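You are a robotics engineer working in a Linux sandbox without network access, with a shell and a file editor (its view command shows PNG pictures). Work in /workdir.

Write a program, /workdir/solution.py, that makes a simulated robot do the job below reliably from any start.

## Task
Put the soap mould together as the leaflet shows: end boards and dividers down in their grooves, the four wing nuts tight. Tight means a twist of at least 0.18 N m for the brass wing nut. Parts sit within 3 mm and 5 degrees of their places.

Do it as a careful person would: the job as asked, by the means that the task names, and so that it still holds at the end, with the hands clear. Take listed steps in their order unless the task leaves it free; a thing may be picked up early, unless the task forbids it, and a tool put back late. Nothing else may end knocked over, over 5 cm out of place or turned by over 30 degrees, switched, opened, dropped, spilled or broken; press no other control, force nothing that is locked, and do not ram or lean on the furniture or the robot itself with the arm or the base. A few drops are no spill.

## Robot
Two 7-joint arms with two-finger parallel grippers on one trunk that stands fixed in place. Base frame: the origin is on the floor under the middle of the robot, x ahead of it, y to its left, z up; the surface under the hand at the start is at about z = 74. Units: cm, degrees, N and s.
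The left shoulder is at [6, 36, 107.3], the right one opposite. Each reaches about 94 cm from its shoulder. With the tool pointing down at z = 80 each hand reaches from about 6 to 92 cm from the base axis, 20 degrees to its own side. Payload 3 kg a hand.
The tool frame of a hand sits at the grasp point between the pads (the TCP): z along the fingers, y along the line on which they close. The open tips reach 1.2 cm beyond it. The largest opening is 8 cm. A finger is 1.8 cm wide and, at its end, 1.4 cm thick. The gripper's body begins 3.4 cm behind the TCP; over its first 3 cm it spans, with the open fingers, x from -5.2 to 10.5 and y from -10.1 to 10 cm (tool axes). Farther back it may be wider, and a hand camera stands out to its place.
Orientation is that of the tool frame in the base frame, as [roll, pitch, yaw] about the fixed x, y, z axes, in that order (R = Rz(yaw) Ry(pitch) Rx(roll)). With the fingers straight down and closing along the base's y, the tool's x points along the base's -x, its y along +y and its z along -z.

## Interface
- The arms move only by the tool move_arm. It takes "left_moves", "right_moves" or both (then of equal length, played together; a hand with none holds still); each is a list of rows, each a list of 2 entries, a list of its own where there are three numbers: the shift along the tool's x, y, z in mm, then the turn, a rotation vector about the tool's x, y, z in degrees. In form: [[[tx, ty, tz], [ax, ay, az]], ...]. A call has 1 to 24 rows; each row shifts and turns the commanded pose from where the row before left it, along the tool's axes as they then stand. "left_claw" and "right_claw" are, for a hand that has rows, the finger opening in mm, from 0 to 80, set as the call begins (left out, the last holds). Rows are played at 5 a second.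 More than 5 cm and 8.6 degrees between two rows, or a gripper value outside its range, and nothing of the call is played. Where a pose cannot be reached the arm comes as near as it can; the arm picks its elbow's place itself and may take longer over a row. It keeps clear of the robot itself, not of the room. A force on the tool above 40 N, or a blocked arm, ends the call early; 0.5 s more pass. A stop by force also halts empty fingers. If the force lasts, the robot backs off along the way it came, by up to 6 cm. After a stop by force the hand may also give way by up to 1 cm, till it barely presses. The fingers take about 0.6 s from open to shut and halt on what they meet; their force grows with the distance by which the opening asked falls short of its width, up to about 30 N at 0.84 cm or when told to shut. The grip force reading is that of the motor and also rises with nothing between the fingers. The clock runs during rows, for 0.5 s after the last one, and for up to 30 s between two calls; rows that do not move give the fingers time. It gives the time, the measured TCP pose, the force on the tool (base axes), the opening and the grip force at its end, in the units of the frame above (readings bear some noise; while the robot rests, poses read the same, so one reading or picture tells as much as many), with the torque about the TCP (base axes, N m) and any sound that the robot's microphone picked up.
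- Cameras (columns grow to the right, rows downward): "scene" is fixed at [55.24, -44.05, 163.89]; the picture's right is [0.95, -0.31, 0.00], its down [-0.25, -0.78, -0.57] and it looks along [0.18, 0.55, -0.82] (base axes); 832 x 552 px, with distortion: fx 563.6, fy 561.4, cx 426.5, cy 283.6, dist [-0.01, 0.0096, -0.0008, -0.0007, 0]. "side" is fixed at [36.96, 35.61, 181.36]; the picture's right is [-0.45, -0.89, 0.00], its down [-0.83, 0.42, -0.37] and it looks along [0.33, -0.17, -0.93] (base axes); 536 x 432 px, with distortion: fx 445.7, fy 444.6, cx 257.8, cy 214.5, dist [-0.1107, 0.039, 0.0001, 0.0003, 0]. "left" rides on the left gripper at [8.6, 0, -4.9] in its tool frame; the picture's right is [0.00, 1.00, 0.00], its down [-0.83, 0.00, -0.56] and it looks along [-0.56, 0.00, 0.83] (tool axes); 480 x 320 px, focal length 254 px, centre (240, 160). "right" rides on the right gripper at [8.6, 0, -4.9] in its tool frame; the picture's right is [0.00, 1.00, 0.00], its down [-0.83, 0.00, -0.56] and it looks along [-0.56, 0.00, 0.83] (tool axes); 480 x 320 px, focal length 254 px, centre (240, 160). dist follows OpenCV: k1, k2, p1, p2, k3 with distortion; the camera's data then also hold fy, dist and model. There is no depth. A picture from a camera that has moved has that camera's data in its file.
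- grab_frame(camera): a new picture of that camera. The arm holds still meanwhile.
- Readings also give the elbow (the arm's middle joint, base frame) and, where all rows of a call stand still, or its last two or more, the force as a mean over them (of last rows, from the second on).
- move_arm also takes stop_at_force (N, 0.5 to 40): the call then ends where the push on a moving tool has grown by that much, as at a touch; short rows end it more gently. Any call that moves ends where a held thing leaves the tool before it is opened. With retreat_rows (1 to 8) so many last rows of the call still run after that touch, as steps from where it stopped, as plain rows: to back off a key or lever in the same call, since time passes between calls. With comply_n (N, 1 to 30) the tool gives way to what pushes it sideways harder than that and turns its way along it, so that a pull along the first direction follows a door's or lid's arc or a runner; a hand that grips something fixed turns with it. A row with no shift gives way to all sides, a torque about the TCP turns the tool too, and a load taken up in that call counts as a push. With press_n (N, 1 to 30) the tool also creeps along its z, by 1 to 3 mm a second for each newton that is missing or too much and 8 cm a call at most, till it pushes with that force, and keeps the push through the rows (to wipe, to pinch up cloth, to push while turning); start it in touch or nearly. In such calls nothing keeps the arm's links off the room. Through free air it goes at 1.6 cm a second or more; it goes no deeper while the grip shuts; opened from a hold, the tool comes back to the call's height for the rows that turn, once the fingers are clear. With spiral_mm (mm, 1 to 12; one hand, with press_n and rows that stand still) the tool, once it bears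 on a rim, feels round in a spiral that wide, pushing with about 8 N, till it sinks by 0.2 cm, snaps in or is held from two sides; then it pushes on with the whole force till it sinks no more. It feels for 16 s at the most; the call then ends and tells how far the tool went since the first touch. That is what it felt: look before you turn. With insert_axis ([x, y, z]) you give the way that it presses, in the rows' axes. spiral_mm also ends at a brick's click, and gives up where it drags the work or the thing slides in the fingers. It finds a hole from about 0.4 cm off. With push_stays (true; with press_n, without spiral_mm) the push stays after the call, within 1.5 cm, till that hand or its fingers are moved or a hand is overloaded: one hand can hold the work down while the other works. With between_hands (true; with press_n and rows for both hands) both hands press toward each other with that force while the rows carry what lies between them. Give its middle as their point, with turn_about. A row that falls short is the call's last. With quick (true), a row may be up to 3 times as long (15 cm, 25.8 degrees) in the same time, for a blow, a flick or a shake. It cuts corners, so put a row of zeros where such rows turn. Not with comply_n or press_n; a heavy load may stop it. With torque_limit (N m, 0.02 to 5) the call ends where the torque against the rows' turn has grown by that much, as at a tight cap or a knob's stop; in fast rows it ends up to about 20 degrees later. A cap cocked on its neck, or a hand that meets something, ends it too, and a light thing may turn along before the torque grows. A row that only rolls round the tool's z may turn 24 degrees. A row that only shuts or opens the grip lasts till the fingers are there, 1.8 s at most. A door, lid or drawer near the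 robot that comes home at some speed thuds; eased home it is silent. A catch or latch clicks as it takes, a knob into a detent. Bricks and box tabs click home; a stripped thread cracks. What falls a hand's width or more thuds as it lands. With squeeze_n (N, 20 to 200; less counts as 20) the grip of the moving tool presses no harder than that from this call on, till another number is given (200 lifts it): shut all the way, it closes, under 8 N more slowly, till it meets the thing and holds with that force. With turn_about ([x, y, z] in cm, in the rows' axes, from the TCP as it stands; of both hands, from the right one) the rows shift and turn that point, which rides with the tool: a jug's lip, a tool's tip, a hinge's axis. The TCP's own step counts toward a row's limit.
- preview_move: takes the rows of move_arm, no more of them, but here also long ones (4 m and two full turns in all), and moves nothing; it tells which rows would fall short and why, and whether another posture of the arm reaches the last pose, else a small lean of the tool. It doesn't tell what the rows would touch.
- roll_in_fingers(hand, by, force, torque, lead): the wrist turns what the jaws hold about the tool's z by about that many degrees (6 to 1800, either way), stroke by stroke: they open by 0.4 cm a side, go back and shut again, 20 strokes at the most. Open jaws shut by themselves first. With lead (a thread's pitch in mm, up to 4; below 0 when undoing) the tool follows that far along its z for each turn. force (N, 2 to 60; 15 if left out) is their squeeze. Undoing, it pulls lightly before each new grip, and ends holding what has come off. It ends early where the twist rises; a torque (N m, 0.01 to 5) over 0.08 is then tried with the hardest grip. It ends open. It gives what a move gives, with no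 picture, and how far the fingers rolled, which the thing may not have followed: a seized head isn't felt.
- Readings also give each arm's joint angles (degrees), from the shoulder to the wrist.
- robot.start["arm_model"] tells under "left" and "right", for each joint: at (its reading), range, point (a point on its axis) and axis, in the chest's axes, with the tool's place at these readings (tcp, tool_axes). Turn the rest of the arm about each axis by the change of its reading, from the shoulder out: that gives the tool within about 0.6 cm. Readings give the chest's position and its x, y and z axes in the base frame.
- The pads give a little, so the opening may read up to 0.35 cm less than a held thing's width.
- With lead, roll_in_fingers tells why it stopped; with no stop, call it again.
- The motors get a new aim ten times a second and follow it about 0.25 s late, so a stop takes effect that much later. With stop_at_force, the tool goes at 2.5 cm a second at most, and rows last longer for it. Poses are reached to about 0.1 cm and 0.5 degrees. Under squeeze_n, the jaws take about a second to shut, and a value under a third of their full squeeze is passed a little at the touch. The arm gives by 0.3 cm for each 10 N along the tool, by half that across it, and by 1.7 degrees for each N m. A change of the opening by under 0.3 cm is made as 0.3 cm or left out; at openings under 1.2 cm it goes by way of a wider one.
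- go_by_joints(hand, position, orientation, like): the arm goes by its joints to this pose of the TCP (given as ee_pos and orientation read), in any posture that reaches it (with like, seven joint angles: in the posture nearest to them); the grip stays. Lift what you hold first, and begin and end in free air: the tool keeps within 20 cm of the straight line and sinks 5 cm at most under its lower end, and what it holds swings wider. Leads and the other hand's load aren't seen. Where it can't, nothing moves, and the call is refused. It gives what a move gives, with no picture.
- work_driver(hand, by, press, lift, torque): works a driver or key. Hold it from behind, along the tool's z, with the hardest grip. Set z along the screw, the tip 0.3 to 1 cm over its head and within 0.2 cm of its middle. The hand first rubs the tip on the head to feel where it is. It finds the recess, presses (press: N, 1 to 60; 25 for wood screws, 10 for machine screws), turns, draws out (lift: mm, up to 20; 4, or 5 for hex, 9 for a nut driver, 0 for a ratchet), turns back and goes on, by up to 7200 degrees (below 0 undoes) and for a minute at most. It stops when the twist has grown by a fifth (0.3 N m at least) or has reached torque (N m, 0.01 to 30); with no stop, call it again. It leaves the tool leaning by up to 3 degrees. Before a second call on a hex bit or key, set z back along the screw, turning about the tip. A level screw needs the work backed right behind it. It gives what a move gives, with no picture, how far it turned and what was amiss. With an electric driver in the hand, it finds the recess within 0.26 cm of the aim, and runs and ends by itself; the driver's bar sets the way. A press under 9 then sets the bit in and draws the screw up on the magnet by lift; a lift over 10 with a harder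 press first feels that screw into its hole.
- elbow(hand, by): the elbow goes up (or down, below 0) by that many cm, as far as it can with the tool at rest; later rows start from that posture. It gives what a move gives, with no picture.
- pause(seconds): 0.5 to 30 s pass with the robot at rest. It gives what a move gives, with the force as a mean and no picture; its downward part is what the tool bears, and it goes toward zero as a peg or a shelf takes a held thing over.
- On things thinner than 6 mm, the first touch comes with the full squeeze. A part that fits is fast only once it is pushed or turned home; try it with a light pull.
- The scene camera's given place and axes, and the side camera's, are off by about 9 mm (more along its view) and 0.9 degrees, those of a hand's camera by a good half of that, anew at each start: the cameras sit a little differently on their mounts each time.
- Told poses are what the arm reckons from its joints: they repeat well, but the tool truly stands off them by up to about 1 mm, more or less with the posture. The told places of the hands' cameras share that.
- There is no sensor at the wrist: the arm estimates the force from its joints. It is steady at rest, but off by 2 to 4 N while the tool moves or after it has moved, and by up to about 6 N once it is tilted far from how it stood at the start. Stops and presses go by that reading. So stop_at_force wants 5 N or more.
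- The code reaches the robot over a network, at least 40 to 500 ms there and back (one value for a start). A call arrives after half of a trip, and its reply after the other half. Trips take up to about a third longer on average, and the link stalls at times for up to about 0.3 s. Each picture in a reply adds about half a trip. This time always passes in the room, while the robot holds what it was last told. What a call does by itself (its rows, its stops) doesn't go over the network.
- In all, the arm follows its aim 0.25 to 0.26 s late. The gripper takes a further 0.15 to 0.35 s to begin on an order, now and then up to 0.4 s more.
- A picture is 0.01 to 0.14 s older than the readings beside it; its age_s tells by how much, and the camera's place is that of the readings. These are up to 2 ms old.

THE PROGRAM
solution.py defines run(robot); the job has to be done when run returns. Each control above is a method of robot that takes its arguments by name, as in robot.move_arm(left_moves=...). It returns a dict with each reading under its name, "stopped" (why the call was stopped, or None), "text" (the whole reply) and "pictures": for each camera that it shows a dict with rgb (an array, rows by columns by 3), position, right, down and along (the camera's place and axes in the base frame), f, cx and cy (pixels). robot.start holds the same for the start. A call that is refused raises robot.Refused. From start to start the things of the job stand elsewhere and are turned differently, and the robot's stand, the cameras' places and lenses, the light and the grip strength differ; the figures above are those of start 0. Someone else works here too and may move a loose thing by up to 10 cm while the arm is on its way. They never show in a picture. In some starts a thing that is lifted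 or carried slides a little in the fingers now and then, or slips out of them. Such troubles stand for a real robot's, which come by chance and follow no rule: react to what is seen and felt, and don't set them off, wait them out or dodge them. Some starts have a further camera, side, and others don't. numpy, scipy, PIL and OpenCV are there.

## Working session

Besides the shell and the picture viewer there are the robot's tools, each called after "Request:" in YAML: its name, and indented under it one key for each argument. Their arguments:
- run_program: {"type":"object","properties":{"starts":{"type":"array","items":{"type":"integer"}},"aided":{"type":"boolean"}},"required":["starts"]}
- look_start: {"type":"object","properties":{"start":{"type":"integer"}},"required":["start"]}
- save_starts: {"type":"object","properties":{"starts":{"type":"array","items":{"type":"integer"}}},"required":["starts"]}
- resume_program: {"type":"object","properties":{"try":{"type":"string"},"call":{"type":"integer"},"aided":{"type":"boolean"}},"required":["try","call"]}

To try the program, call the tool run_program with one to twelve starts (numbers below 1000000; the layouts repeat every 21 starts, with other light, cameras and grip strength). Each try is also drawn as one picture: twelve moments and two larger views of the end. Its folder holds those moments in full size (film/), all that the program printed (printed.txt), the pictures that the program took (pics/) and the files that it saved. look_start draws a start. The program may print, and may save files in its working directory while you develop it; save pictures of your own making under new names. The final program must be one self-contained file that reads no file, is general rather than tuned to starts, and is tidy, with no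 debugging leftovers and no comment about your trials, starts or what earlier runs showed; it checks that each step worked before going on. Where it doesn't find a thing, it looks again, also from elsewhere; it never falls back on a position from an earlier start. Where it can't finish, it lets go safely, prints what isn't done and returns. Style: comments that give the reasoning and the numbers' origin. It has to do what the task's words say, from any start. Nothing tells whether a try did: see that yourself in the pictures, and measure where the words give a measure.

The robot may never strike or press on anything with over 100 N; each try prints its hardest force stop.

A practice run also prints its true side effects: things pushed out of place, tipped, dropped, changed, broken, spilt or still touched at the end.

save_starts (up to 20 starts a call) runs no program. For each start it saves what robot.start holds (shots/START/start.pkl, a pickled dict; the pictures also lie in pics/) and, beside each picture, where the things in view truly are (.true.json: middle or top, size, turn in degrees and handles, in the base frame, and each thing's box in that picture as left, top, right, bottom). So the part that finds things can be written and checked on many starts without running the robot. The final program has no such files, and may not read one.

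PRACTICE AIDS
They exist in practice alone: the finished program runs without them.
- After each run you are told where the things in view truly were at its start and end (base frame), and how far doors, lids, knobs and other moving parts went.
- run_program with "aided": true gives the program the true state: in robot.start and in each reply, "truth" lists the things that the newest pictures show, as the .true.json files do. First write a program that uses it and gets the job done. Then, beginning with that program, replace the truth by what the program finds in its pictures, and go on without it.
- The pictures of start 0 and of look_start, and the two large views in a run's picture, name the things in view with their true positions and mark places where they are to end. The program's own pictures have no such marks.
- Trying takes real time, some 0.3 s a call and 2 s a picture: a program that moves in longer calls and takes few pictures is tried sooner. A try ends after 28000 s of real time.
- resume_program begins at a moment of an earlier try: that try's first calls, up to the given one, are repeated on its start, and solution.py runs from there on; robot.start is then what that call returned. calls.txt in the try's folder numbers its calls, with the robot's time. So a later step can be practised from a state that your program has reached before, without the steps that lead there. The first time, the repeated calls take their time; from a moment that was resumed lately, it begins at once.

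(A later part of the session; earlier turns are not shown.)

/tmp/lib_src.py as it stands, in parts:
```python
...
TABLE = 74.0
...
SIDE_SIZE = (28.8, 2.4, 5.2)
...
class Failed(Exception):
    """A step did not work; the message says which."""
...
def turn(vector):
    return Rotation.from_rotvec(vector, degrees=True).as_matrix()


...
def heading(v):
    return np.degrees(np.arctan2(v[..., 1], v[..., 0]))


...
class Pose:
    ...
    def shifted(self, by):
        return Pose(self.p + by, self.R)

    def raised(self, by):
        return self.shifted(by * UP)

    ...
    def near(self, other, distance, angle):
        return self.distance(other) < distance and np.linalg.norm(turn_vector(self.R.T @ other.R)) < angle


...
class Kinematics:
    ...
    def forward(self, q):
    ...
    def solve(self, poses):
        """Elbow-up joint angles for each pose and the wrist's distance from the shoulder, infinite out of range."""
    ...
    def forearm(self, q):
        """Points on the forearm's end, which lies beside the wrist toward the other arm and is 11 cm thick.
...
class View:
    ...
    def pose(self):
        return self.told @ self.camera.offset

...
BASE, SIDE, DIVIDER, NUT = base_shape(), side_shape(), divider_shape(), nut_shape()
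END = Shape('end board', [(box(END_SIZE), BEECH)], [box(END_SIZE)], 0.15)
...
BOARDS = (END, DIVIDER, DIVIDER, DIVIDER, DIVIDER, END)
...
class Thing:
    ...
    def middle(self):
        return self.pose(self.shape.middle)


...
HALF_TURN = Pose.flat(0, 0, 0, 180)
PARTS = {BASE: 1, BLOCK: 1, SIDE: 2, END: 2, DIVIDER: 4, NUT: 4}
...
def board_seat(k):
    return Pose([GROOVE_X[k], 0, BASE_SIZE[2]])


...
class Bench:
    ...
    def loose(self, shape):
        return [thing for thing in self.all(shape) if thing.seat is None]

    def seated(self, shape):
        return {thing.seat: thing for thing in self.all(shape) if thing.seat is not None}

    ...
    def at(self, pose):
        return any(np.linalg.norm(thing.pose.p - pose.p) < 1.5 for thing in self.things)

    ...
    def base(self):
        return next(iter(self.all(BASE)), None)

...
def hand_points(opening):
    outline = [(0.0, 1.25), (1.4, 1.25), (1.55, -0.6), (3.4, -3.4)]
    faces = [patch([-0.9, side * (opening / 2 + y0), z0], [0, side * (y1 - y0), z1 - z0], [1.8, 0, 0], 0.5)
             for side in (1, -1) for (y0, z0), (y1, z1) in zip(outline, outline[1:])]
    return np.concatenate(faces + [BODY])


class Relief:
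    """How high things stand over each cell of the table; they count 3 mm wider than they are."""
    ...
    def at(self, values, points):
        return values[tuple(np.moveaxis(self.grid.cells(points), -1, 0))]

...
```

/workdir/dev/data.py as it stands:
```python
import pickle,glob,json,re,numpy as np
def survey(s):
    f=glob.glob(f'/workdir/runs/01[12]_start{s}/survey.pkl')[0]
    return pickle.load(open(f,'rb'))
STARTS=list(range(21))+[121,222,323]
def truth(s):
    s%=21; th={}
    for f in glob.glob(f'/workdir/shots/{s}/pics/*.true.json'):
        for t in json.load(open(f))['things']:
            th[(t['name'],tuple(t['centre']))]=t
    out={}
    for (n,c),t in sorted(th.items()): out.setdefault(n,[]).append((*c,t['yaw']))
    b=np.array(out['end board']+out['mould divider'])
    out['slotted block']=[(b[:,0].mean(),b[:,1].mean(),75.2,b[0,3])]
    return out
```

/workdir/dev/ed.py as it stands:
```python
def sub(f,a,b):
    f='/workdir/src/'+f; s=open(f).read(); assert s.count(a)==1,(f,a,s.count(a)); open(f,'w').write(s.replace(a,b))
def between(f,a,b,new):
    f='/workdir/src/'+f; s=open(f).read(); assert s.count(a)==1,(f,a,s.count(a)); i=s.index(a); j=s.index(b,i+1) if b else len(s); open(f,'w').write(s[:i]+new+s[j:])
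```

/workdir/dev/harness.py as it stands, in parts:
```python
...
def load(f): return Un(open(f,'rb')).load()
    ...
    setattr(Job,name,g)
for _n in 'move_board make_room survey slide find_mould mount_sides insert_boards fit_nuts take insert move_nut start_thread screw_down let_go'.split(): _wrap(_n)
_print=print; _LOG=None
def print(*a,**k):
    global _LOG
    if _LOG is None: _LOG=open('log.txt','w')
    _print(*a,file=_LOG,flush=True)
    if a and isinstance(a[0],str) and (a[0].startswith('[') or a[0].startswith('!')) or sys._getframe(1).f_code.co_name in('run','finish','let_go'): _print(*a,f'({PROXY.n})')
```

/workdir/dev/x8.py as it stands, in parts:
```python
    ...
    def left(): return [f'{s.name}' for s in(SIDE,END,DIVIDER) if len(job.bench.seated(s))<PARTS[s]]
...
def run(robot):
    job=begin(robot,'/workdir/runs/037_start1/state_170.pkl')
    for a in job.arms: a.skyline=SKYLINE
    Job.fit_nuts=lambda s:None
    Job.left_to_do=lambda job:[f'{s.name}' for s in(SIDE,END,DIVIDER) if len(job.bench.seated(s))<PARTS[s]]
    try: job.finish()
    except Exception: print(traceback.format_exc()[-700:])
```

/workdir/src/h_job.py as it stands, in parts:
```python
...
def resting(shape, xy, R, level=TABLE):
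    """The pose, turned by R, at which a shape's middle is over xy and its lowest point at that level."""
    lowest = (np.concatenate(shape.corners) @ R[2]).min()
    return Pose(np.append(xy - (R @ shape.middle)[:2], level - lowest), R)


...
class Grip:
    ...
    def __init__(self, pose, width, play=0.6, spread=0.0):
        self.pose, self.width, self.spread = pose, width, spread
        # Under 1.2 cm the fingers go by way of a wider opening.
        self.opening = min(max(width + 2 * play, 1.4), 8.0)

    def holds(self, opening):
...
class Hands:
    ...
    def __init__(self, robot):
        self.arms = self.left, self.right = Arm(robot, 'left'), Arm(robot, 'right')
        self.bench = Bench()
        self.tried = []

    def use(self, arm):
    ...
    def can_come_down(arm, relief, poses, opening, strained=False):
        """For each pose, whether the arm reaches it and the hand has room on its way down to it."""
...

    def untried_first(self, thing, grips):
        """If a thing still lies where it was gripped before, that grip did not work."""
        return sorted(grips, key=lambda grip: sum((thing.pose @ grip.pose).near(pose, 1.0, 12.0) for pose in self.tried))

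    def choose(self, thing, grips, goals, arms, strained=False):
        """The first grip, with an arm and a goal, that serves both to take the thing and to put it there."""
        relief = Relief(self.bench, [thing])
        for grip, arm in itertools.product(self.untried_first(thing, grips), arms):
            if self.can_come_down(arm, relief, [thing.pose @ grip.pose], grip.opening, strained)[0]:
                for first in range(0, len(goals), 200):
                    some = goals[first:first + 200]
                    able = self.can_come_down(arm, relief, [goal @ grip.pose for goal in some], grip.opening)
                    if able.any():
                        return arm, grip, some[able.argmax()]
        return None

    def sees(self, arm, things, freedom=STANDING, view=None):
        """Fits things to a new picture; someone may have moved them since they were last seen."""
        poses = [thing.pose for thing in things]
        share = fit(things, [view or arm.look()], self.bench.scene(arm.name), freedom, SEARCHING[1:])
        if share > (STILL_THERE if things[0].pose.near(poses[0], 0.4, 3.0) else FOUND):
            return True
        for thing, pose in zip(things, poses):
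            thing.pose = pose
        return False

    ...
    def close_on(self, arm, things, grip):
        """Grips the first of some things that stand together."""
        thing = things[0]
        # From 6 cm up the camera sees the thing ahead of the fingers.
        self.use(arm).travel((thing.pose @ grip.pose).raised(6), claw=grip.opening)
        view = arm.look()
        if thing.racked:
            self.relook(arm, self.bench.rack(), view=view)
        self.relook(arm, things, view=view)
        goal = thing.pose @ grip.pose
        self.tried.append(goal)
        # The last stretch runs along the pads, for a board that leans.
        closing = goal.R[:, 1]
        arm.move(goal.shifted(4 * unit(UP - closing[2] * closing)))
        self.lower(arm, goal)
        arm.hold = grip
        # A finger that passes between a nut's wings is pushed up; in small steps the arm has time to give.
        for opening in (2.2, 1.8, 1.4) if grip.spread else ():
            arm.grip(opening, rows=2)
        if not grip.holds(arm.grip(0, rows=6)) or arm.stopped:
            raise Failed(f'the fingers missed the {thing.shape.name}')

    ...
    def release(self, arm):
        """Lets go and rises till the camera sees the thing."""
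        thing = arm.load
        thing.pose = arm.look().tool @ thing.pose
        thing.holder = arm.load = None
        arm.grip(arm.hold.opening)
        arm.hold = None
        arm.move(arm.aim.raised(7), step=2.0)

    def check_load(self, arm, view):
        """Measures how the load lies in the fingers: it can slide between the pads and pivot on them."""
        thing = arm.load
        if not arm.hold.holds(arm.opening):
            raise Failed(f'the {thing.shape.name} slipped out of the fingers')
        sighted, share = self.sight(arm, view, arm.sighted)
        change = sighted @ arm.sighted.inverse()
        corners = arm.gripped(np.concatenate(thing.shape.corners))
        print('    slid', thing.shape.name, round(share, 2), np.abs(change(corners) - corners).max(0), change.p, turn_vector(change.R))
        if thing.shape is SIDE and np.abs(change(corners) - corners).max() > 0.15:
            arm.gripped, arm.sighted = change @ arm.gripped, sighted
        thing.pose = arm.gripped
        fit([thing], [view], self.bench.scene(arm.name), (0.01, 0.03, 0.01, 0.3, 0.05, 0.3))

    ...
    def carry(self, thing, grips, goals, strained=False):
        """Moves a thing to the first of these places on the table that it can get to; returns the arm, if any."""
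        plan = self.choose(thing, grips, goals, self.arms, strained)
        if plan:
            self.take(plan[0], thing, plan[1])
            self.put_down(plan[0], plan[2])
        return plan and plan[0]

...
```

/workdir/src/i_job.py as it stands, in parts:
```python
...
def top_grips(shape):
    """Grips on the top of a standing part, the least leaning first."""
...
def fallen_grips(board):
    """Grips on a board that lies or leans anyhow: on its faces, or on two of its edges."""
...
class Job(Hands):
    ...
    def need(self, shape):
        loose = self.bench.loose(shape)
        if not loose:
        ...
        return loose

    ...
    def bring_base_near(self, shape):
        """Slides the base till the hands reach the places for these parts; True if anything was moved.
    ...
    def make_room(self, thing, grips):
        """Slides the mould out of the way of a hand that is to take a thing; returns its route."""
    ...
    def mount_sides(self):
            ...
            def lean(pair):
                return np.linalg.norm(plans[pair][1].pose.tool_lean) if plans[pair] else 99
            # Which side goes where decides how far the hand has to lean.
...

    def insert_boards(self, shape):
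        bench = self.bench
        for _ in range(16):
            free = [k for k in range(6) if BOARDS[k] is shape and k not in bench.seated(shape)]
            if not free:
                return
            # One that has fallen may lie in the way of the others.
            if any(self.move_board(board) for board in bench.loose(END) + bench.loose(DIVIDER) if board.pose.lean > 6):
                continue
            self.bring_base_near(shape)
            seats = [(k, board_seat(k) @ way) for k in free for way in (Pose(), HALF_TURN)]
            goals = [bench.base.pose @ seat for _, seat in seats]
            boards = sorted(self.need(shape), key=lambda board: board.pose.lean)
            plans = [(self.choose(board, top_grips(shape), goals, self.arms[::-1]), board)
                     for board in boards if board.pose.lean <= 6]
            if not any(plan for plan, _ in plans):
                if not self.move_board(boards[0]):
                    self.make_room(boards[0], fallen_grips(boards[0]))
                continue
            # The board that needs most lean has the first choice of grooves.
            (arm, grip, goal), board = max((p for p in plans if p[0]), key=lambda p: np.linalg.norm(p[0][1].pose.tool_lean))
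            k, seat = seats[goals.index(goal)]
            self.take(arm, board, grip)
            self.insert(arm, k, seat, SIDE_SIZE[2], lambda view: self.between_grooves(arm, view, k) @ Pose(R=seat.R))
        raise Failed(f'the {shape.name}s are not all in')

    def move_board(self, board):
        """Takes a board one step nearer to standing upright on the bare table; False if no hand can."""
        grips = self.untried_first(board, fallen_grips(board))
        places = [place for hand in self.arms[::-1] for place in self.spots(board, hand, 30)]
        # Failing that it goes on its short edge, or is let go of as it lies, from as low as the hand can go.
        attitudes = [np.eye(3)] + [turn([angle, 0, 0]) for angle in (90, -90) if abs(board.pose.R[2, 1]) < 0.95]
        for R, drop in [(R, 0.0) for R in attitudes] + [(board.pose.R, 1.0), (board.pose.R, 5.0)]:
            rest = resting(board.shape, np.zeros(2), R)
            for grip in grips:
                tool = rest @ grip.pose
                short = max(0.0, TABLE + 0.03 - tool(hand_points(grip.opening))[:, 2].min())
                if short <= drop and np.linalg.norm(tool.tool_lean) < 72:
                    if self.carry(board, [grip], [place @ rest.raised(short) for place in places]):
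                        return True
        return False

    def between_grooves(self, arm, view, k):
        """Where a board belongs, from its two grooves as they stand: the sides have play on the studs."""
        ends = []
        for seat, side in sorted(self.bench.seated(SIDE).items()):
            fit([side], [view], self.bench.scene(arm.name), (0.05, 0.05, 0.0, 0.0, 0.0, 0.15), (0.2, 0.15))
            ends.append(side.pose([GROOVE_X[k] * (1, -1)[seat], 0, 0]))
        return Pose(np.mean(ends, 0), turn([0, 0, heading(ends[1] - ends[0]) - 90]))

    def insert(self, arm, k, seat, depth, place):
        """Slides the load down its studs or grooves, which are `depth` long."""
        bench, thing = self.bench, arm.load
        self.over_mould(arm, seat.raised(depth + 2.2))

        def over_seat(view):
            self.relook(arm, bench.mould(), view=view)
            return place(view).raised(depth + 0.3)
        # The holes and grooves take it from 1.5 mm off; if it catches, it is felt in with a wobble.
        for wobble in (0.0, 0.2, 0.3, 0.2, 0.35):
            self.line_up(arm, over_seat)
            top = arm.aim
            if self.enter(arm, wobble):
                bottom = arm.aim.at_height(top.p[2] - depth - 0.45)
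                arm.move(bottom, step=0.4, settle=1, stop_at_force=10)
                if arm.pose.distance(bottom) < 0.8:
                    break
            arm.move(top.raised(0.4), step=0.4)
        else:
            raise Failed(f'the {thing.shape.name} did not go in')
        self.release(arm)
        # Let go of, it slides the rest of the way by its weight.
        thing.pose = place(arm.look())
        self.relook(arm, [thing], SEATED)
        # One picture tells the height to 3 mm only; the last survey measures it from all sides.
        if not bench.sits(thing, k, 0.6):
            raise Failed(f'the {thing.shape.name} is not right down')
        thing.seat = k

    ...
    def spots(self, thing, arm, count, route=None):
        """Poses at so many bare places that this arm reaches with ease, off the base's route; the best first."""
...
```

View /tmp/m.png

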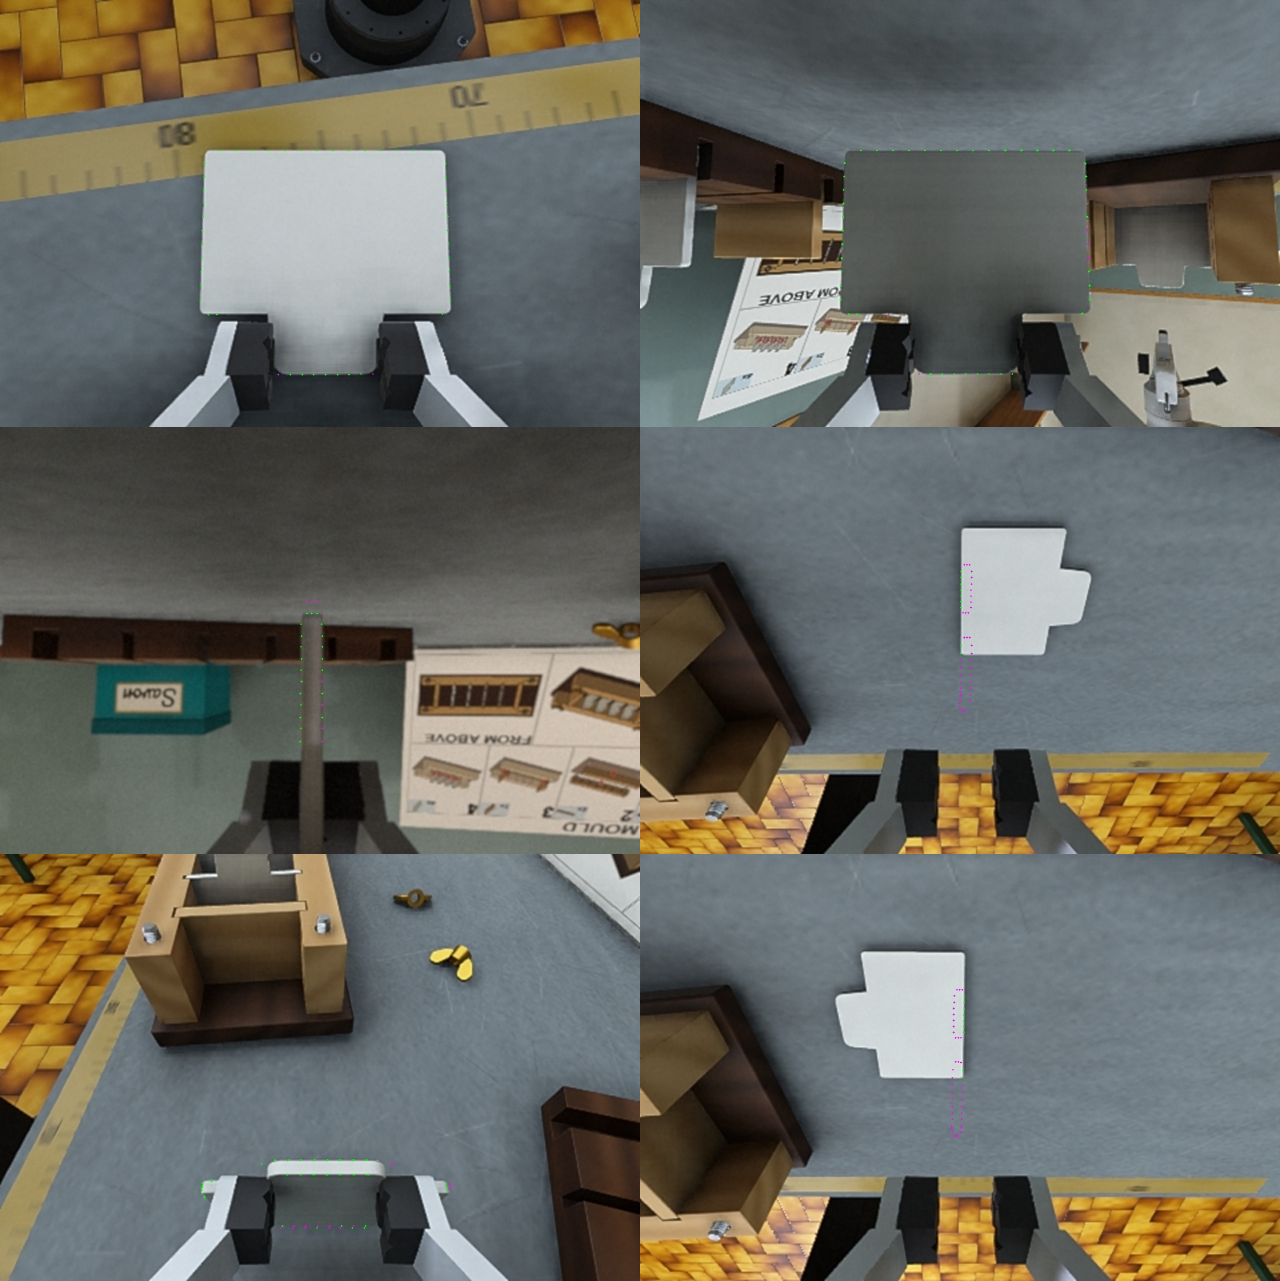

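```bash
cd /workdir && awk '$1>=531 && $1<=541' runs/041_start1/log.txt | grep -v '^ ' | cut -c1-330 | head -14; grep "^survey 531" runs/041_start1/log.txt | cut -c1-700; ls runs/041_start1/film | head -20; cat dev/lib.py | head -120
```

```text
533 t1046.5 l travel<close_on n35 p[ 67.15 -20.61  88.31] e[-0.13 -0.1  -0.01] F[-1.7  1.2 -2.5] Tz-0.05 o8.0 q[59,57,-20,73,-50,27,-87]
535 t1049.1 l travel<close_on n4 p[ 67.16 -20.58  81.55] e[-0.12 -0.07 -0.02] F[-0.8 -0.8 -1. ] Tz0.1 o8.0 q[59,65,-22,68,-51,25,-82]
537 t1050.7 l move<close_on n1 p[ 67.31 -20.56  79.61] e[-0.05  0.02  0.04] F[-0.4  0.9 -0.1] Tz-0.08 o8.0 q[59,68,-22,66,-51,25,-81]
538 t1053.1 l move<lower n9 p[ 67.42 -20.51  76.96] e[0.06 0.09 1.39] F[-0.7 -2.4 -0.1] Tz-0.01 o8.0 q[58,71,-21,62,-51,25,-82] STOP stopped in row 8 (left hand): the force on the tool changed by as much
540 t1056.3 l move<let_go n10 p[ 67.23 -20.47  91.75] e[-0.16  0.05 -0.09] F[-0.2  1.6 -1.7] Tz-0.05 o8.0 q[58,53,-18,74,-50,30,-89]
survey 531 took 21.4 [('base', None, [62.1, 2.6, 78.0]), ('side', 0, [66.8, 3.1, 78.4]), ('side', 1, [57.5, 2.2, 78.4]), ('divider', 1, [62.7, -3.2, 79.3]), ('divider', 2, [62.4, 0.7, 79.3]), ('end board', 0, [63.1, -7.6, 78.4]), ('end board', 5, [61.1, 12.9, 78.4]), ('slotted block', None, [82.5, -30.0, 75.2]), ('wing nut', None, [78.8, -4.2, 74.7]), ('wing nut', None, [77.1, 5.8, 74.7]), ('wing nut', None, [71.8, 48.2, 74.5]), ('wing nut', None, [76.8, 33.8, 74.6]), ('divider', None, [68.0, -20.5, 74.2]), ('divider', None, [64.0, 29.9, 77.4])]
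00_287s.png
01_320s.png
02_394s.png
03_441s.png
04_541s.png
05_603s.png
06_709s.png
07_788s.png
08_927s.png
09_1043s.png
10_1219s.png
11_1287s.png
import glob,sys,time,pickle
sys.path.insert(0,'/workdir/dev')
_src=''.join(open(f).read() for f in sorted(glob.glob('/workdir/src/*.py')))
open('/tmp/lib_src.py','w').write(_src)
exec(compile(_src,'/tmp/lib_src.py','exec'))
from data import *
np.set_printoptions(precision=3,suppress=True,linewidth=160)
from PIL import Image
cals=pickle.load(open('/workdir/dev/cals.pkl','rb'))
def cam(s,h):
    c=Camera(); p,R,w=cals[s,h]; c.offset=Pose(p,R); c.white=w; c.seated=True; return c
def sviews(s):
    d=survey(s); out=[]
    for h in('left','right'):
        c=cam(s,h); out+=[View(p,c,o) for p,o in d[h]]
    return out
def true_things(s):
    T=truth(s); o=[]
    x,y,z,a=T['mould base'][0]; o.append(Thing(BASE,Pose.flat(x,y,TABLE,a)))
    for x,y,z,a in T['mould side']: o.append(Thing(SIDE,Pose.flat(x,y,TABLE,a)))
    x,y,z,a=T['slotted block'][0]; o.append(Thing(BLOCK,Pose.flat(x,y,TABLE,a)))
    for x,y,z,a in T['end board']: o.append(Thing(END,Pose.flat(x,y,TABLE+.8,a)))
    for x,y,z,a in T['mould divider']: o.append(Thing(DIVIDER,Pose.flat(x,y,TABLE+.8,a)))
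    for x,y,z,a in T['brass wing nut']: o.append(Thing(NUT,lying_nut(x,y,a)))
    return o
class FakeArm:
    def __init__(s,name):
        d=survey(0)['start']; s.name=name; s.load=None
        s.kinematics=Kinematics(d['arm_model'][name],Pose(d['chest position'],np.array(d['chest axes']).T))
def true_bench(s):
    import os
    f=f'/tmp/table_{s}.pkl'; b=Bench()
    if not os.path.exists(f):
        b.find_table(sviews(s)); pickle.dump((b.front,b.right,b.left,b.backdrop),open(f,'wb'))
    b.front,b.right,b.left,b.backdrop=pickle.load(open(f,'rb'))
    b.things=true_things(s)
    return b
def draw(b,extra=(),scale=4):
    g=b.fine; im=np.full((int(66*scale),int(150*scale),3),120,np.uint8)
    P=lambda p:np.round((np.array([88-p[...,1],112-p[...,0]]).T)*scale).astype(np.int32)
    bd=cv2.resize(np.uint8((b.backdrop>74.1)|(b.inside(g.xy)<=0))[::-1,::-1],im.shape[1::-1]); im[bd>0]=60
    for pts,col in extra: cv2.polylines(im,[P(np.array(pts))],True,col,1)
    for t in b.things:
        for so in t.solids(): cv2.fillConvexPoly(im,cv2.convexHull(P(so)),{'base':(90,50,40),'side':(230,180,120),'wing nut':(255,230,0),'slotted block':(70,40,30)}.get(t.shape.name,(255,255,255)))
    return im
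SHAPES=dict(BASE=BASE,SIDE=SIDE,END=END,DIVIDER=DIVIDER,NUT=NUT,BLOCK=BLOCK)
class Un(pickle.Unpickler):
    def persistent_load(s,i):
        if i=='robot': return None
        if i.startswith('class:'): return globals()[i[6:]]
        if i.startswith('grid:'): return Grid(float(i[5:]))
        return SHAPES[i]
def load(f): return Un(open(f,'rb')).load()
def replay(run,n,k=0):
    things,v,scene,freedom,reaches=load(f'/workdir/runs/{run}/v_{n:04d}_{k}.pkl')
    v.rgb=cv2.imread(f'/workdir/runs/{run}/v_{n:04d}.png')[...,::-1].copy()
    return things,v,scene,freedom,reaches
def overlay(v,things,scene,z=3,reach=0.2):
    im=cv2.resize(v.rgb,None,fx=z,fy=z,interpolation=cv2.INTER_CUBIC)
    for th in things:
        i,o,g=edge_offsets(v,th,[x for x in scene if x not in things]+things,reach)
        for p,oo in zip(v.project(th.seen_from(v)(th.shape.points[i])),o):
            cv2.circle(im,tuple(np.round((p+.5)*z-.5).astype(int)),1,(0,255,0) if abs(oo)<1.5 else (255,0,255),-1)
    return im
def pstr(p): return f'{p.p} r{turn_vector(p.R if p.R[2,2]>-0.3 else p.R@np.diag([-1.,1,-1]))}'
class Dry(Job):
    """Plans without a robot."""
    def __init__(s,b): s.bench=b; s.arms=s.left,s.right=[FakeArm('left'),FakeArm('right')]; s.tight=set(); s.tried=[]
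def assemble(b,x,y,yaw,boards=True):
    b.base.pose=standing(x,y,yaw)
    for k,t in enumerate(b.all(SIDE)): t.seat=k; t.pose=b.base.pose@side_seat(k)
    if boards:
        for k,t in list(zip((0,5),b.all(END)))+list(zip((1,2,3,4),b.all(DIVIDER))): t.seat=k; t.pose=b.base.pose@board_seat(k)
    return b
```

```bash
cd /workdir && cat src/a_core.py
```

```text
"""Puts the soap mould together: sides, end boards, dividers, wing nuts.

Lengths are in cm and angles in degrees, in the robot's base frame.
"""
import itertools
from functools import cached_property, reduce

import cv2
import numpy as np
from scipy import ndimage, sparse
from scipy.optimize import least_squares
from scipy.sparse.csgraph import dijkstra
from scipy.spatial import ConvexHull
from scipy.spatial.distance import cdist
from scipy.spatial.transform import Rotation

# ---------------------------------------------------------------- the parts
# Sizes as measured in rectified close-ups. The mould's own x runs along it.
TABLE = 74.0
BASE_SIZE = (30.0, 13.2, 1.8)
STUD_X, STUD_Y, STUD_RADIUS, STUD_HEIGHT = 12.8, 4.7, 0.4, 7.7
SIDE_SIZE = (28.8, 2.4, 5.2)
HOLE_RADIUS = 0.45
GROOVE_X = (-10.3, -6.0, -2.0, 2.0, 6.0, 10.3)
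GROOVE_WIDTH = (1.12, 0.52, 0.52, 0.52, 0.52, 1.12)
GROOVE_DEPTH = 0.5
BLOCK_SIZE = (24.0, 9.0, 2.4)
SLOT_X = (-10.0, -6.0, -2.0, 2.0, 6.0, 10.0)
SLOT_FLOOR = 0.8
END_SIZE = (1.0, 7.8, 5.2)
DIVIDER_SIZE = (0.4, 7.8, 5.2)
TAB_WIDTH, TAB_HEIGHT = 3.6, 1.8
FLOOR = TABLE + BASE_SIZE[2]
RIM = FLOOR + SIDE_SIZE[2]
STUD_TOP = TABLE + STUD_HEIGHT
# The nut's frame: origin in its bearing face, x along the wings, z up the thread.
WING_TIP = np.array([0.0, 0.0, 1.45])
NUT_SPAN = 3.8
# How it lies, on both wings, on its body and one wing, or upside down: its axis' lean, its roll, its middle's height.
NUT_RESTS = ((114.0, 0.0, 0.6), (95.0, 12.0, 0.68), (95.0, -12.0, 0.68), (180.0, 0.0, 1.0))
PITCH = 0.125

UP = np.array([0.0, 0.0, 1.0])
STILL = [[0.0, 0.0, 0.0], [0.0, 0.0, 0.0]]


class Failed(Exception):
    """A step did not work; the message says which."""


# ---------------------------------------------------------------- geometry
def unit(v):
    return v / np.maximum(np.linalg.norm(v, axis=-1, keepdims=True), 1e-12)


def wrap(angle, period=360.0):
    return (angle + period / 2) % period - period / 2


def turn(vector):
    return Rotation.from_rotvec(vector, degrees=True).as_matrix()


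def turn_vector(R):
    return Rotation.from_matrix(R).as_rotvec(degrees=True)


def heading(v):
    return np.degrees(np.arctan2(v[..., 1], v[..., 0]))


def down(yaw, tilt=0.0):
    """Fingers down. At yaw 0 the camera is on the robot's side and looks ahead;
    a tilt above 0 swings the fingers toward the camera and so raises it."""
    return turn([0, 0, yaw]) @ np.diag([-1.0, 1.0, -1.0]) @ turn([0, tilt, 0])


class Pose:
    def __init__(self, p=(0.0, 0.0, 0.0), R=np.eye(3)):
        self.p, self.R = np.array(p, float), np.array(R, float)

    @staticmethod
    def flat(x, y, z, yaw):
        return Pose([x, y, z], turn([0, 0, yaw]))

    def __matmul__(self, other):
        return Pose(self.p + self.R @ other.p, self.R @ other.R)

    def __call__(self, points):
        return np.asarray(points, float) @ self.R.T + self.p

    def inverse(self):
        return Pose(-self.R.T @ self.p, self.R.T)

    def shifted(self, by):
        return Pose(self.p + by, self.R)

    def raised(self, by):
        return self.shifted(by * UP)

    def at_height(self, z):
        return self.raised(z - self.p[2])

    @property
    def yaw(self):
        return heading(self.R[:, 0])

    @property
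    def lean(self):
        return np.degrees(np.arccos(np.clip(self.R[2, 2], -1, 1)))

    @property
    def tool_lean(self):
        """The rotation vector that swings fingers pointing straight down to where these point."""
        axis = np.cross(-UP, self.R[:, 2])
        return unit(axis) * np.degrees(np.arctan2(np.linalg.norm(axis), -self.R[2, 2]))

    @property
    def tool_yaw(self):
        """The yaw of `down` that is left once the lean is taken out."""
        x, y = self.R[:, 0], self.R[:, 1]
        return np.degrees(np.arctan2(-x[1] - y[0], y[1] - x[0]))

    def distance(self, other):
        return np.linalg.norm(self.p - other.p)

    def near(self, other, distance, angle):
        return self.distance(other) < distance and np.linalg.norm(turn_vector(self.R.T @ other.R)) < angle


# The hand camera's nominal place in the tool frame; its columns are right, down, along.
MOUNT = Pose([8.6, 0.0, -4.9], [[0, -0.82688, -0.56238], [1, 0, 0], [0, -0.56238, 0.82688]])


# ---------------------------------------------------------------- kinematics
class Kinematics:
    """The arm as robot.start describes it, to judge poses before going there."""

    # Upper arm and forearm add up to 71.9 cm; near that the arm steers poorly.
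    EASY_REACH, UTMOST_REACH = 70.6, 71.6
    # So far from the shoulder the fingers still point straight down, with 1 cm in hand.
    UPRIGHT_REACH = 78.3

    def __init__(self, model, chest):
        self.at = np.array(model['at'])
        self.low, self.high = np.array(model['range']).T + [[6], [-6]]
        # The wrist stays unflipped.
        self.low[4], self.high[4] = -100, 100
        self.points = chest(model['point'])
        self.axes = unit(np.array(model['axis']) @ chest.R.T)
        self.tool = chest @ Pose(model['tcp'], np.array(model['tool_axes']).T)
        self.shoulder = self.points[0]
        # Which way the first and last joints turn the hand about the vertical; the arms are mirror images.
        self.swing, self.spin = np.sign(self.axes[[0, 6], 2])

    def wrist_angle(self, p, yaw):
        """The last joint's angle for fingers that point down with this yaw."""
        middle = (self.low[6] + self.high[6]) / 2
        return middle + wrap(self.spin * (yaw - heading(p[..., :2] - self.shoulder[:2])) - middle)

    def radius(self, p):
        return np.linalg.norm(p[..., :2] - self.shoulder[:2], axis=-1)

    def reaches_upright(self, p, yaw):
        angle = self.wrist_angle(p, yaw)
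        return (self.radius(p) < self.UPRIGHT_REACH) & (angle > self.low[6]) & (angle < self.high[6])

    def forward(self, q):
        R, t = np.tile(np.eye(3), (len(q), 1, 1)), np.zeros((len(q), 3))
        points, axes = [], []
        for point, axis, angle in zip(self.points, self.axes, (q - self.at).T):
            points.append(R @ point + t)
            axes.append(R @ axis)
            R = R @ turn(angle[:, None] * axis)
            t = points[-1] - R @ point
        return R @ self.tool.p + t, R @ self.tool.R, np.stack(points, 1), np.stack(axes, 1)

    def solve(self, poses):
        """Elbow-up joint angles for each pose and the wrist's distance from the shoulder, infinite out of range."""
        p, R = np.array([x.p for x in poses]), np.array([x.R for x in poses])
        q = np.tile([0.0, 40.0, 0.0, 95.0, 0.0, 45.0, 0.0], (len(p), 1))
        q[:, 0] = self.swing * heading(p - self.shoulder)
        q[:, 6] = upright = self.wrist_angle(p, np.array([x.tool_yaw for x in poses]))
        for _ in range(20):
            tcp, axes_now, points, axes = self.forward(q)
            error = np.c_[p - tcp, 30 * np.radians(turn_vector(R @ axes_now.transpose(0, 2, 1)))]
            size = np.linalg.norm(error, axis=1)
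            J = np.concatenate([np.cross(axes, tcp[:, None] - points), 30 * axes], 2)
            J[:, 2] = 0
            step = error * np.minimum(1, 15 / np.maximum(size, 1e-9))[:, None]
            dq = J @ np.linalg.solve(J.transpose(0, 2, 1) @ J + 2 * np.eye(6), step[..., None])
            q = q + np.degrees(dq[..., 0])
        stretch = np.linalg.norm(points[:, 4] - self.shoulder, axis=1)
        inside = ((q > self.low) & (q < self.high)).all(1) & (upright > self.low[6]) & (upright < self.high[6])
        return q, np.where((size < 0.1) & inside, stretch, np.inf)

    def within(self, q, stretch, strained=False):
        """Unless strained, the elbow and the wrist both keep a bend."""
        return stretch < self.UTMOST_REACH if strained else (stretch < self.EASY_REACH) & (q[:, 5] > 12)

    def reaches(self, pose):
        return self.within(*self.solve([pose]))[0]

    def forearm(self, q):
        """Points on the forearm's end, which lies beside the wrist toward the other arm and is 11 cm thick.

        It swings down with the elbow's drift, so it counts the thicker the farther out.
        """
        _, _, points, axes = self.forward(q)
        back, inward = -self.swing * axes[:, 4], self.swing * axes[:, 5]
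        local = np.array([[x, s, z] for s in (-6, -2, 2, 6, 10, 13) for along in (0, 5)
                          for x, z in circle(along, 0, 5.5 + 0.2 * max(s, 0))])
        return points[:, 4:5] + local @ np.stack([back, inward, np.cross(back, inward)], 1)
```

```bash
cd /workdir && dev/py <<'E'
job,n=load('/workdir/runs/041_start1/state_541.pkl')
k=job.left.kinematics
q=np.array([[58,71,-21,62,-51,25,-82.]])
tcp,R,pts,axes=k.forward(q)
P=Pose(tcp[0],R[0]); print(P.p,P.tool_yaw,P.tool_lean); print(pts[0])
rel=Relief(job.bench,[])
f=k.forearm(q)[0]; c=f[:,2]-rel.at(rel.heights,f); print('forearm',c.min(),f[c.argmin()])
h=P(hand_points(8)); c=h[:,2]-rel.at(rel.heights,h); i=np.argsort(c)[:5]; print(c[i],h[i],hand_points(8)[i])
g=job.tried[-1]; print(g.p,g.tool_yaw,g.tool_lean)
q2=k.solve([g])[0]; print(q2); f=k.forearm(q2)[0]; c=f[:,2]-rel.at(rel.wide,f); print('forearm',c.min(),f[c.argmin()])
E
grep -n "^53[3-9]" runs/041_start1/calls.txt | cut -c1-200
```

```text
[ 67.168 -21.355  77.81 ] 178.70992008378357 [ -1.361 -49.953   0.   ]
[[  6.01   36.01  107.29 ]
 [  6.01   36.01  107.29 ]
 [ 21.841  10.676 117.58 ]
 [ 25.679  10.108 110.291]
 [ 52.321 -12.233  92.03 ]
 [ 52.321 -12.233  92.03 ]
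 [ 59.513 -21.146  84.241]]
forearm 3.0492061203076304 [50.344 -9.73  77.049]
[1.905 1.906 2.249 2.251 2.297] [[ 67.654 -16.904  76.301]
 [ 67.643 -17.37   76.303]
 [ 67.944 -16.91   76.645]
 [ 67.932 -17.376  76.647]
 [ 67.677 -15.971  76.297]] [[-0.9   -4.467  1.25 ]
 [-0.9   -4.     1.25 ]
 [-0.45  -4.467  1.25 ]
 [-0.45  -4.     1.25 ]
 [-0.9   -5.4    1.25 ]]
[ 67.351 -20.605  75.571] -179.93786142614388 [ -0.291 -50.      0.   ]
[[ 45.604  72.044   0.     58.213 -75.349  34.233 -74.171]]
forearm 1.7567876130507045 [51.096 -9.15  75.757]
533:533 1046.5 s move_arm
534:534 1047.5 s elbow
535:535 1049.1 s move_arm
536:536 1049.4 s grab_frame
537:537 1050.7 s move_arm
538:538 1053.1 s move_arm
539:539 1053.4 s grab_frame
```

View /workdir/runs/041_start1/film/09_1043s.png

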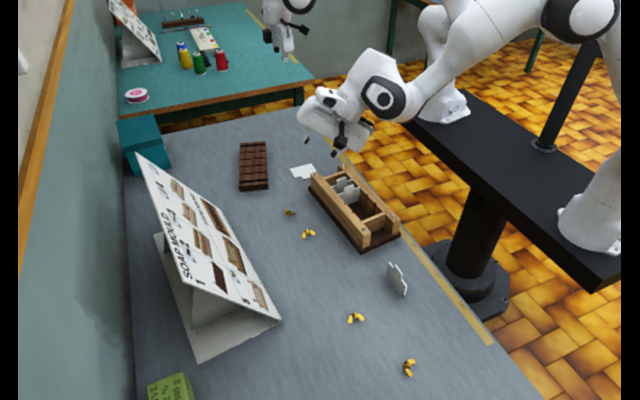

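```bash
cd /workdir
python3 - <<'E'
import sys; sys.path.insert(0,'/workdir/dev')
from ed import *
between('h_job.py','    def untried_first(','    def sees(','''    def choose(self, thing, grips, goals, arms, strained=False):
        """The first grip, with an arm and a goal, that serves both to take the thing and to put it there.

        One that has gone wrong in that very place comes last, and is given up after the second time.
        """
        def failures(grip, arm):
            return sum(other is arm and pose.near(thing.pose @ grip.pose, 1.0, 12.0) for other, pose in self.unfinished)
        relief = Relief(self.bench, [thing])
        for grip, arm in sorted(itertools.product(grips, arms), key=lambda pair: failures(*pair)):
            if failures(grip, arm) < 2 and self.can_come_down(arm, relief, [thing.pose @ grip.pose], grip.opening, strained)[0]:
                for first in range(0, len(goals), 200):
                    some = goals[first:first + 200]
                    able = self.can_come_down(arm, relief, [goal @ grip.pose for goal in some], grip.opening)
                    if able.any():
                        return arm, grip, some[able.argmax()]
        return None

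''')
sub('h_job.py','        self.tried = []\n','        self.unfinished = []\n')
sub('h_job.py','        self.tried.append(goal)\n','        self.unfinished.append((arm, goal))\n')
sub('h_job.py','''        thing.holder = arm.load = None
        arm.grip(arm.hold.opening)''','''        thing.holder = arm.load = None
        self.unfinished.pop()
        arm.grip(arm.hold.opening)''')
sub('h_job.py','''        if thing.shape is SIDE and np.abs(change(corners) - corners).max() > 0.15:''',
'''        # A picture tells this well only for a wide part; a board held by its faces shows just an edge.
        wide = thing.shape is not NUT and abs(arm.gripped.R[1, 1]) > 0.9
        if wide and np.abs(change(corners) - corners).max() > 0.15:''')
sub('h_job.py','''        plan = self.choose(thing, grips, goals, self.arms, strained)
        if plan:''','''        plan = self.choose(thing, grips, goals, self.arms if thing.shape is NUT else self.arms[::-1], strained)
        if plan:''')
between('i_job.py','    def insert_boards(','    def between_grooves(','''    def insert_boards(self, shape):
        for _ in range(16):
            if len(self.bench.seated(shape)) == PARTS[shape]:
                return
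            self.bring_base_near(shape)
            boards = sorted(self.need(shape), key=lambda board: -board.middle[2])
            # One that has fallen may lie in the way of the others.
            boards = [board for board in boards if board.pose.lean > 6][:1] or boards
            if not (self.insert_board(boards) or self.move_board(boards[0])):
                self.make_room(boards[0], fallen_grips(boards[0]))
        raise Failed(f'the {shape.name}s are not all in')

    def insert_board(self, boards):
        """Takes one of these like boards straight to its grooves; False if no hand can."""
        bench, shape = self.bench, boards[0].shape
        seats = [(k, board_seat(k) @ way) for k in range(6) if BOARDS[k] is shape and k not in bench.seated(shape)
                 for way in (Pose(), HALF_TURN)]
        grips, short = top_grips(shape), 0.0
        if boards[0].pose.lean > 6:
            # The hand then leans so far that it has to let go with the board only 2 cm in its grooves.
            grips, short = sorted((grip for grip in fallen_grips(boards[0]) if grip.lean < 65), key=lambda grip: grip.lean), 3.2
        goals = [bench.base.pose @ seat.raised(short) for _, seat in seats]
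        plans = [(plan, board) for board in boards if (plan := self.choose(board, grips, goals, self.arms[::-1]))]
        if plans:
            # The board that needs most lean has the first choice of grooves.
            (arm, grip, goal), board = max(plans, key=lambda pair: pair[0][1].lean)
            k, seat = seats[goals.index(goal)]
            self.take(arm, board, grip)
            self.insert(arm, k, seat, SIDE_SIZE[2], lambda view: self.between_grooves(arm, view, k) @ Pose(R=seat.R), short)
        return bool(plans)

    def move_board(self, board):
        """Sets a board on the bare table, better placed for the next grip; False if no hand can."""
        grips = fallen_grips(board)
        places = [place for hand in self.arms[::-1] for place in self.spots(board, hand, 30)]
        # An end board is stood upright, or first on its short edge. A divider is too thin to stand safely.
        edges = [0] + [90, -90] * bool(abs(board.pose.R[2, 1]) < 0.95) if board.shape is END else []
        ways = [(turn([angle, 0, 0]), 0.0) for angle in edges]
        # Else it is turned round and let go of as it lies, from as low as the hand can go.
        for R, drop in ways + [(turn([0, 0, 150]) @ board.pose.R, drop) for drop in (1.0, 5.0)]:
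            rest = resting(board.shape, np.zeros(2), R)
            for grip in grips:
                tool = rest @ grip.pose
                short = max(0.0, TABLE + 0.03 - tool(hand_points(grip.opening))[:, 2].min())
                if short <= drop and np.linalg.norm(tool.tool_lean) < 72:
                    if self.carry(board, [grip], [place @ rest.raised(short) for place in places]):
                        return True
        return False

''')
sub('i_job.py','''    def insert(self, arm, k, seat, depth, place):
        """Slides the load down its studs or grooves, which are `depth` long."""''','''    def insert(self, arm, k, seat, depth, place, short=0.0):
        """Slides the load down its studs or grooves, which are `depth` long, and lets go `short` of their end."""''')
sub('i_job.py','top.p[2] - depth - 0.45)','top.p[2] - depth - 0.45 + short)')
sub('i_job.py','return np.linalg.norm(plans[pair][1].pose.tool_lean) if plans[pair] else 99','return plans[pair][1].lean if plans[pair] else 99')
sub('h_job.py','''        self.pose, self.width, self.spread = pose, width, spread
''','''        self.pose, self.width, self.spread = pose, width, spread
        # How far the fingers lean when the thing is upright.
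        self.lean = np.linalg.norm(pose.tool_lean)
''')
E
cat dev/ed.py; sed -i 's/s.tried=\[\]/s.unfinished=[]/' dev/lib.py; sed -i "s/for a in job.arms: a.skyline=SKYLINE/job.unfinished=[]\n    for a in job.arms: a.skyline=SKYLINE/" dev/x8.py; sed -i "s/'move_board make_room/'move_board insert_board make_room/" dev/harness.py; cat dev/x8.py; dev/build.sh dev/x8.py
dev/py <<'E'
import builtins
job,n=load('/workdir/runs/041_start1/state_541.pkl'); job.unfinished=[]
b=job.bench
def take(arm,thing,grip): print('take',arm.name,grip.lean,grip.width,(thing.pose@grip.pose).tool_lean,(thing.pose@grip.pose).tool_yaw)
job.take=take; job.insert=lambda arm,k,seat,*a:print('insert',k,seat.yaw); job.put_down=lambda arm,g:print('put',g.p,g.R[:,2])
d=[t for t in b.loose(DIVIDER) if t.pose.lean>6][0]
P=d.pose; m=d.middle
for xy in [(68,-21),(60,-30),(80,-12),(60,30),(72,25)]:
  for yaw in range(0,360,45):
    d.pose=Pose([*xy,m[2]],turn([0,0,yaw]))@P.shifted(-m)
    t0=time.time(); print(xy,'tab',round(heading(d.pose.R[:,2])),end=' ')
    if not job.insert_board([d]): print('move',end=' '); print(job.move_board(d),round(time.time()-t0,1))
E
```

```text
def sub(f,a,b):
    f='/workdir/src/'+f; s=open(f).read(); assert s.count(a)==1,(f,a,s.count(a)); open(f,'w').write(s.replace(a,b))
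def between(f,a,b,new):
    f='/workdir/src/'+f; s=open(f).read(); assert s.count(a)==1,(f,a,s.count(a)); i=s.index(a); j=s.index(b,i+1) if b else len(s); open(f,'w').write(s[:i]+new+s[j:])
def boards_only(job):
    job.fit_nuts=lambda:None
    def left(): return [f'{s.name}' for s in(SIDE,END,DIVIDER) if len(job.bench.seated(s))<PARTS[s]]
    job.left_to_do=left
def run(robot):
    job=begin(robot,'/workdir/runs/037_start1/state_170.pkl')
    job.unfinished=[]
    for a in job.arms: a.skyline=SKYLINE
    Job.fit_nuts=lambda s:None
    Job.left_to_do=lambda job:[f'{s.name}' for s in(SIDE,END,DIVIDER) if len(job.bench.seated(s))<PARTS[s]]
    try: job.finish()
    except Exception: print(traceback.format_exc()[-700:])
(68, -21) tab 90 move take right 90.30319519260915 3.3000000000000003 [-0.    -0.225  0.   ] 89.92194577653707
put [ 68.005 -20.5    74.244] [-0.001 -1.    -0.005]
True 0.2
(68, -21) tab 135 move take right 90.00000000000001 7.0 [-0.215 -0.214  0.   ] 44.92075716187399
put [ 67.099 -20.618  74.244] [ 0.257 -0.966 -0.005]
True 0.2
(68, -21) tab 180 move take right 90.00000000000001 7.0 [-0.    -0.303  0.   ] 89.92075716187398
put [ 64.5   -23.995  74.244] [ 1.    -0.001 -0.005]
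True 0.3
(68, -21) tab -135 move take right 90.30319519260915 3.3000000000000003 [ 0.159  0.159 -0.   ] 44.92194577653706
put [ 64.618 -24.901  74.244] [ 0.966  0.257 -0.005]
True 0.4
(68, -21) tab -90 take right 50.30319519260918 3.3000000000000003 [40.     0.132 -0.   ] -90.15980743352691
insert 3 0.0
(68, -21) tab -45 take right 50.30319519260918 3.3000000000000003 [28.191 28.378 -0.   ] -45.159807433526886
insert 3 0.0
(68, -21) tab 0 move take right 90.00000000000001 7.0 [ 0.     0.303 -0.   ] 89.92075716187398
put [ 71.5   -24.005  74.244] [-1.     0.001 -0.005]
True 0.4
(68, -21) tab 45 move take right 90.30319519260915 3.3000000000000003 [-0.159 -0.159  0.   ] 44.92194577653706
put [ 71.382 -23.099  74.244] [-0.966 -0.257 -0.005]
True 0.2
(60, -30) tab 90 take right 40.30319519260918 3.3000000000000003 [-50.     -0.096   0.   ] 89.81720604731174
insert 3 0.0
(60, -30) tab 135 take right 50.30319519260918 3.3000000000000003 [-28.191 -28.378   0.   ] 134.84019256647312
insert 3 0.0
(60, -30) tab 180 take left 40.30319519260918 3.3000000000000003 [  0.096 -50.      0.   ] 179.8172060473117
insert 3 180.0
(60, -30) tab -135 move take right 90.30319519260915 3.3000000000000003 [ 0.159  0.159 -0.   ] 44.92194577653706
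put [ 64.618 -24.901  74.244] [ 0.966  0.257 -0.005]
True 0.3
(60, -30) tab -90 take right 40.30319519260918 3.3000000000000003 [50.     0.096 -0.   ] -90.18279395268827
insert 3 0.0
(60, -30) tab -45 take right 40.30319519260919 3.3000000000000003 [35.287 35.424 -0.   ] -45.182793952688264
insert 3 0.0
(60, -30) tab 0 take right 40.30319519260918 3.3000000000000003 [-0.096 50.     0.   ] -0.18279395268827744
insert 3 0.0
(60, -30) tab 45 take right 40.303195192609174 3.3000000000000003 [-35.424  35.287   0.   ] 44.81720604731172
insert 3 0.0
(80, -12) tab 90 move False 2.4
(80, -12) tab 135 move take right 90.30319519260915 3.3000000000000003 [ 0.159 -0.159  0.   ] 134.9219457765371
put [ 67.099 -20.618  74.244] [ 0.257 -0.966 -0.005]
True 0.2
(80, -12) tab 180 move take right 90.30319519260915 3.3000000000000003 [ 0.225 -0.     0.   ] 179.92194577653706
put [ 64.971 -22.246  74.244] [ 0.865 -0.501 -0.005]
True 0.2
(80, -12) tab -135 move take right 90.00000000000001 7.0 [ 0.214 -0.215  0.   ] 134.92075716187398
put [ 64.618 -24.901  74.244] [ 0.966  0.257 -0.005]
True 0.3
(80, -12) tab -90 move take right 70.30319519260918 3.3000000000000003 [20.     0.188 -0.   ] 89.8823400692336
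put [ 69.754 -20.971  74.244] [-0.501 -0.865 -0.005]
True 0.4
(80, -12) tab -45 move take right 90.00000000000001 7.0 [ 0.215  0.214 -0.   ] 44.920757161873986
put [ 68.901 -27.382  74.244] [-0.257  0.966 -0.005]
True 0.5
(80, -12) tab 0 move take right 90.0 7.0 [30.     0.233 -0.   ] -90.16048329681921
put [ 71.029 -25.754  74.244] [-0.865  0.501 -0.005]
True 1.1
(80, -12) tab 45 move take right 90.00000000000001 7.0 [-0.214  0.215  0.   ] 134.92075716187398
put [ 71.382 -23.099  74.244] [-0.966 -0.257 -0.005]
True 0.5
(60, 30) tab 90 move False 2.6
(60, 30) tab 135 move False 2.7
(60, 30) tab 180 take right 40.30319519260918 3.3000000000000003 [  0.096 -50.      0.   ] 179.8172060473117
insert 3 0.0
(60, 30) tab -135 take left 50.303195192609174 3.3000000000000003 [ 28.378 -28.191   0.   ] -135.1598074335269
insert 4 180.0
(60, 30) tab -90 move False 2.6
(60, 30) tab -45 move False 2.4
(60, 30) tab 0 move False 2.3
(60, 30) tab 45 move False 2.2
(72, 25) tab 90 move take left 90.00000000000001 7.0 [-0.303  0.     0.   ] 179.920757161874
put [69.995 26.5   74.244] [ 0.001  1.    -0.005]
True 0.3
(72, 25) tab 135 move take left 90.0 7.0 [-21.379  21.048   0.   ] 44.8395167031808
put [ 70.478 -21.529  74.244] [-0.708 -0.706 -0.005]
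True 0.8
(72, 25) tab 180 move take left 90.00000000000001 7.0 [20.    -0.318  0.   ] -90.02578163518879
put [ 56.967 -27.746  74.244] [ 0.867  0.499 -0.005]
True 0.6
(72, 25) tab -135 move False 2.1
(72, 25) tab -90 move take left 90.30319519260915 3.3000000000000003 [ 0.     0.225 -0.   ] -90.07805422346294
put [ 61.746 -27.033  74.244] [-0.499  0.867 -0.005]
True 0.2
(72, 25) tab -45 move take left 90.0 7.0 [-20.989  21.437   0.   ] 45.00199762056718
put [ 65.522 -26.471  74.244] [ 0.708  0.706 -0.005]
True 1.0
(72, 25) tab 0 move take left 90.30319519260915 3.3000000000000003 [-0.225  0.     0.   ] 179.92194577653706
put [66.5   30.005 74.244] [ 1.    -0.001 -0.005]
True 0.4
(72, 25) tab 45 take left 60.30319519260918 3.3000000000000003 [-21.329  21.098   0.   ] -135.1382396624227
insert 4 0.0
```

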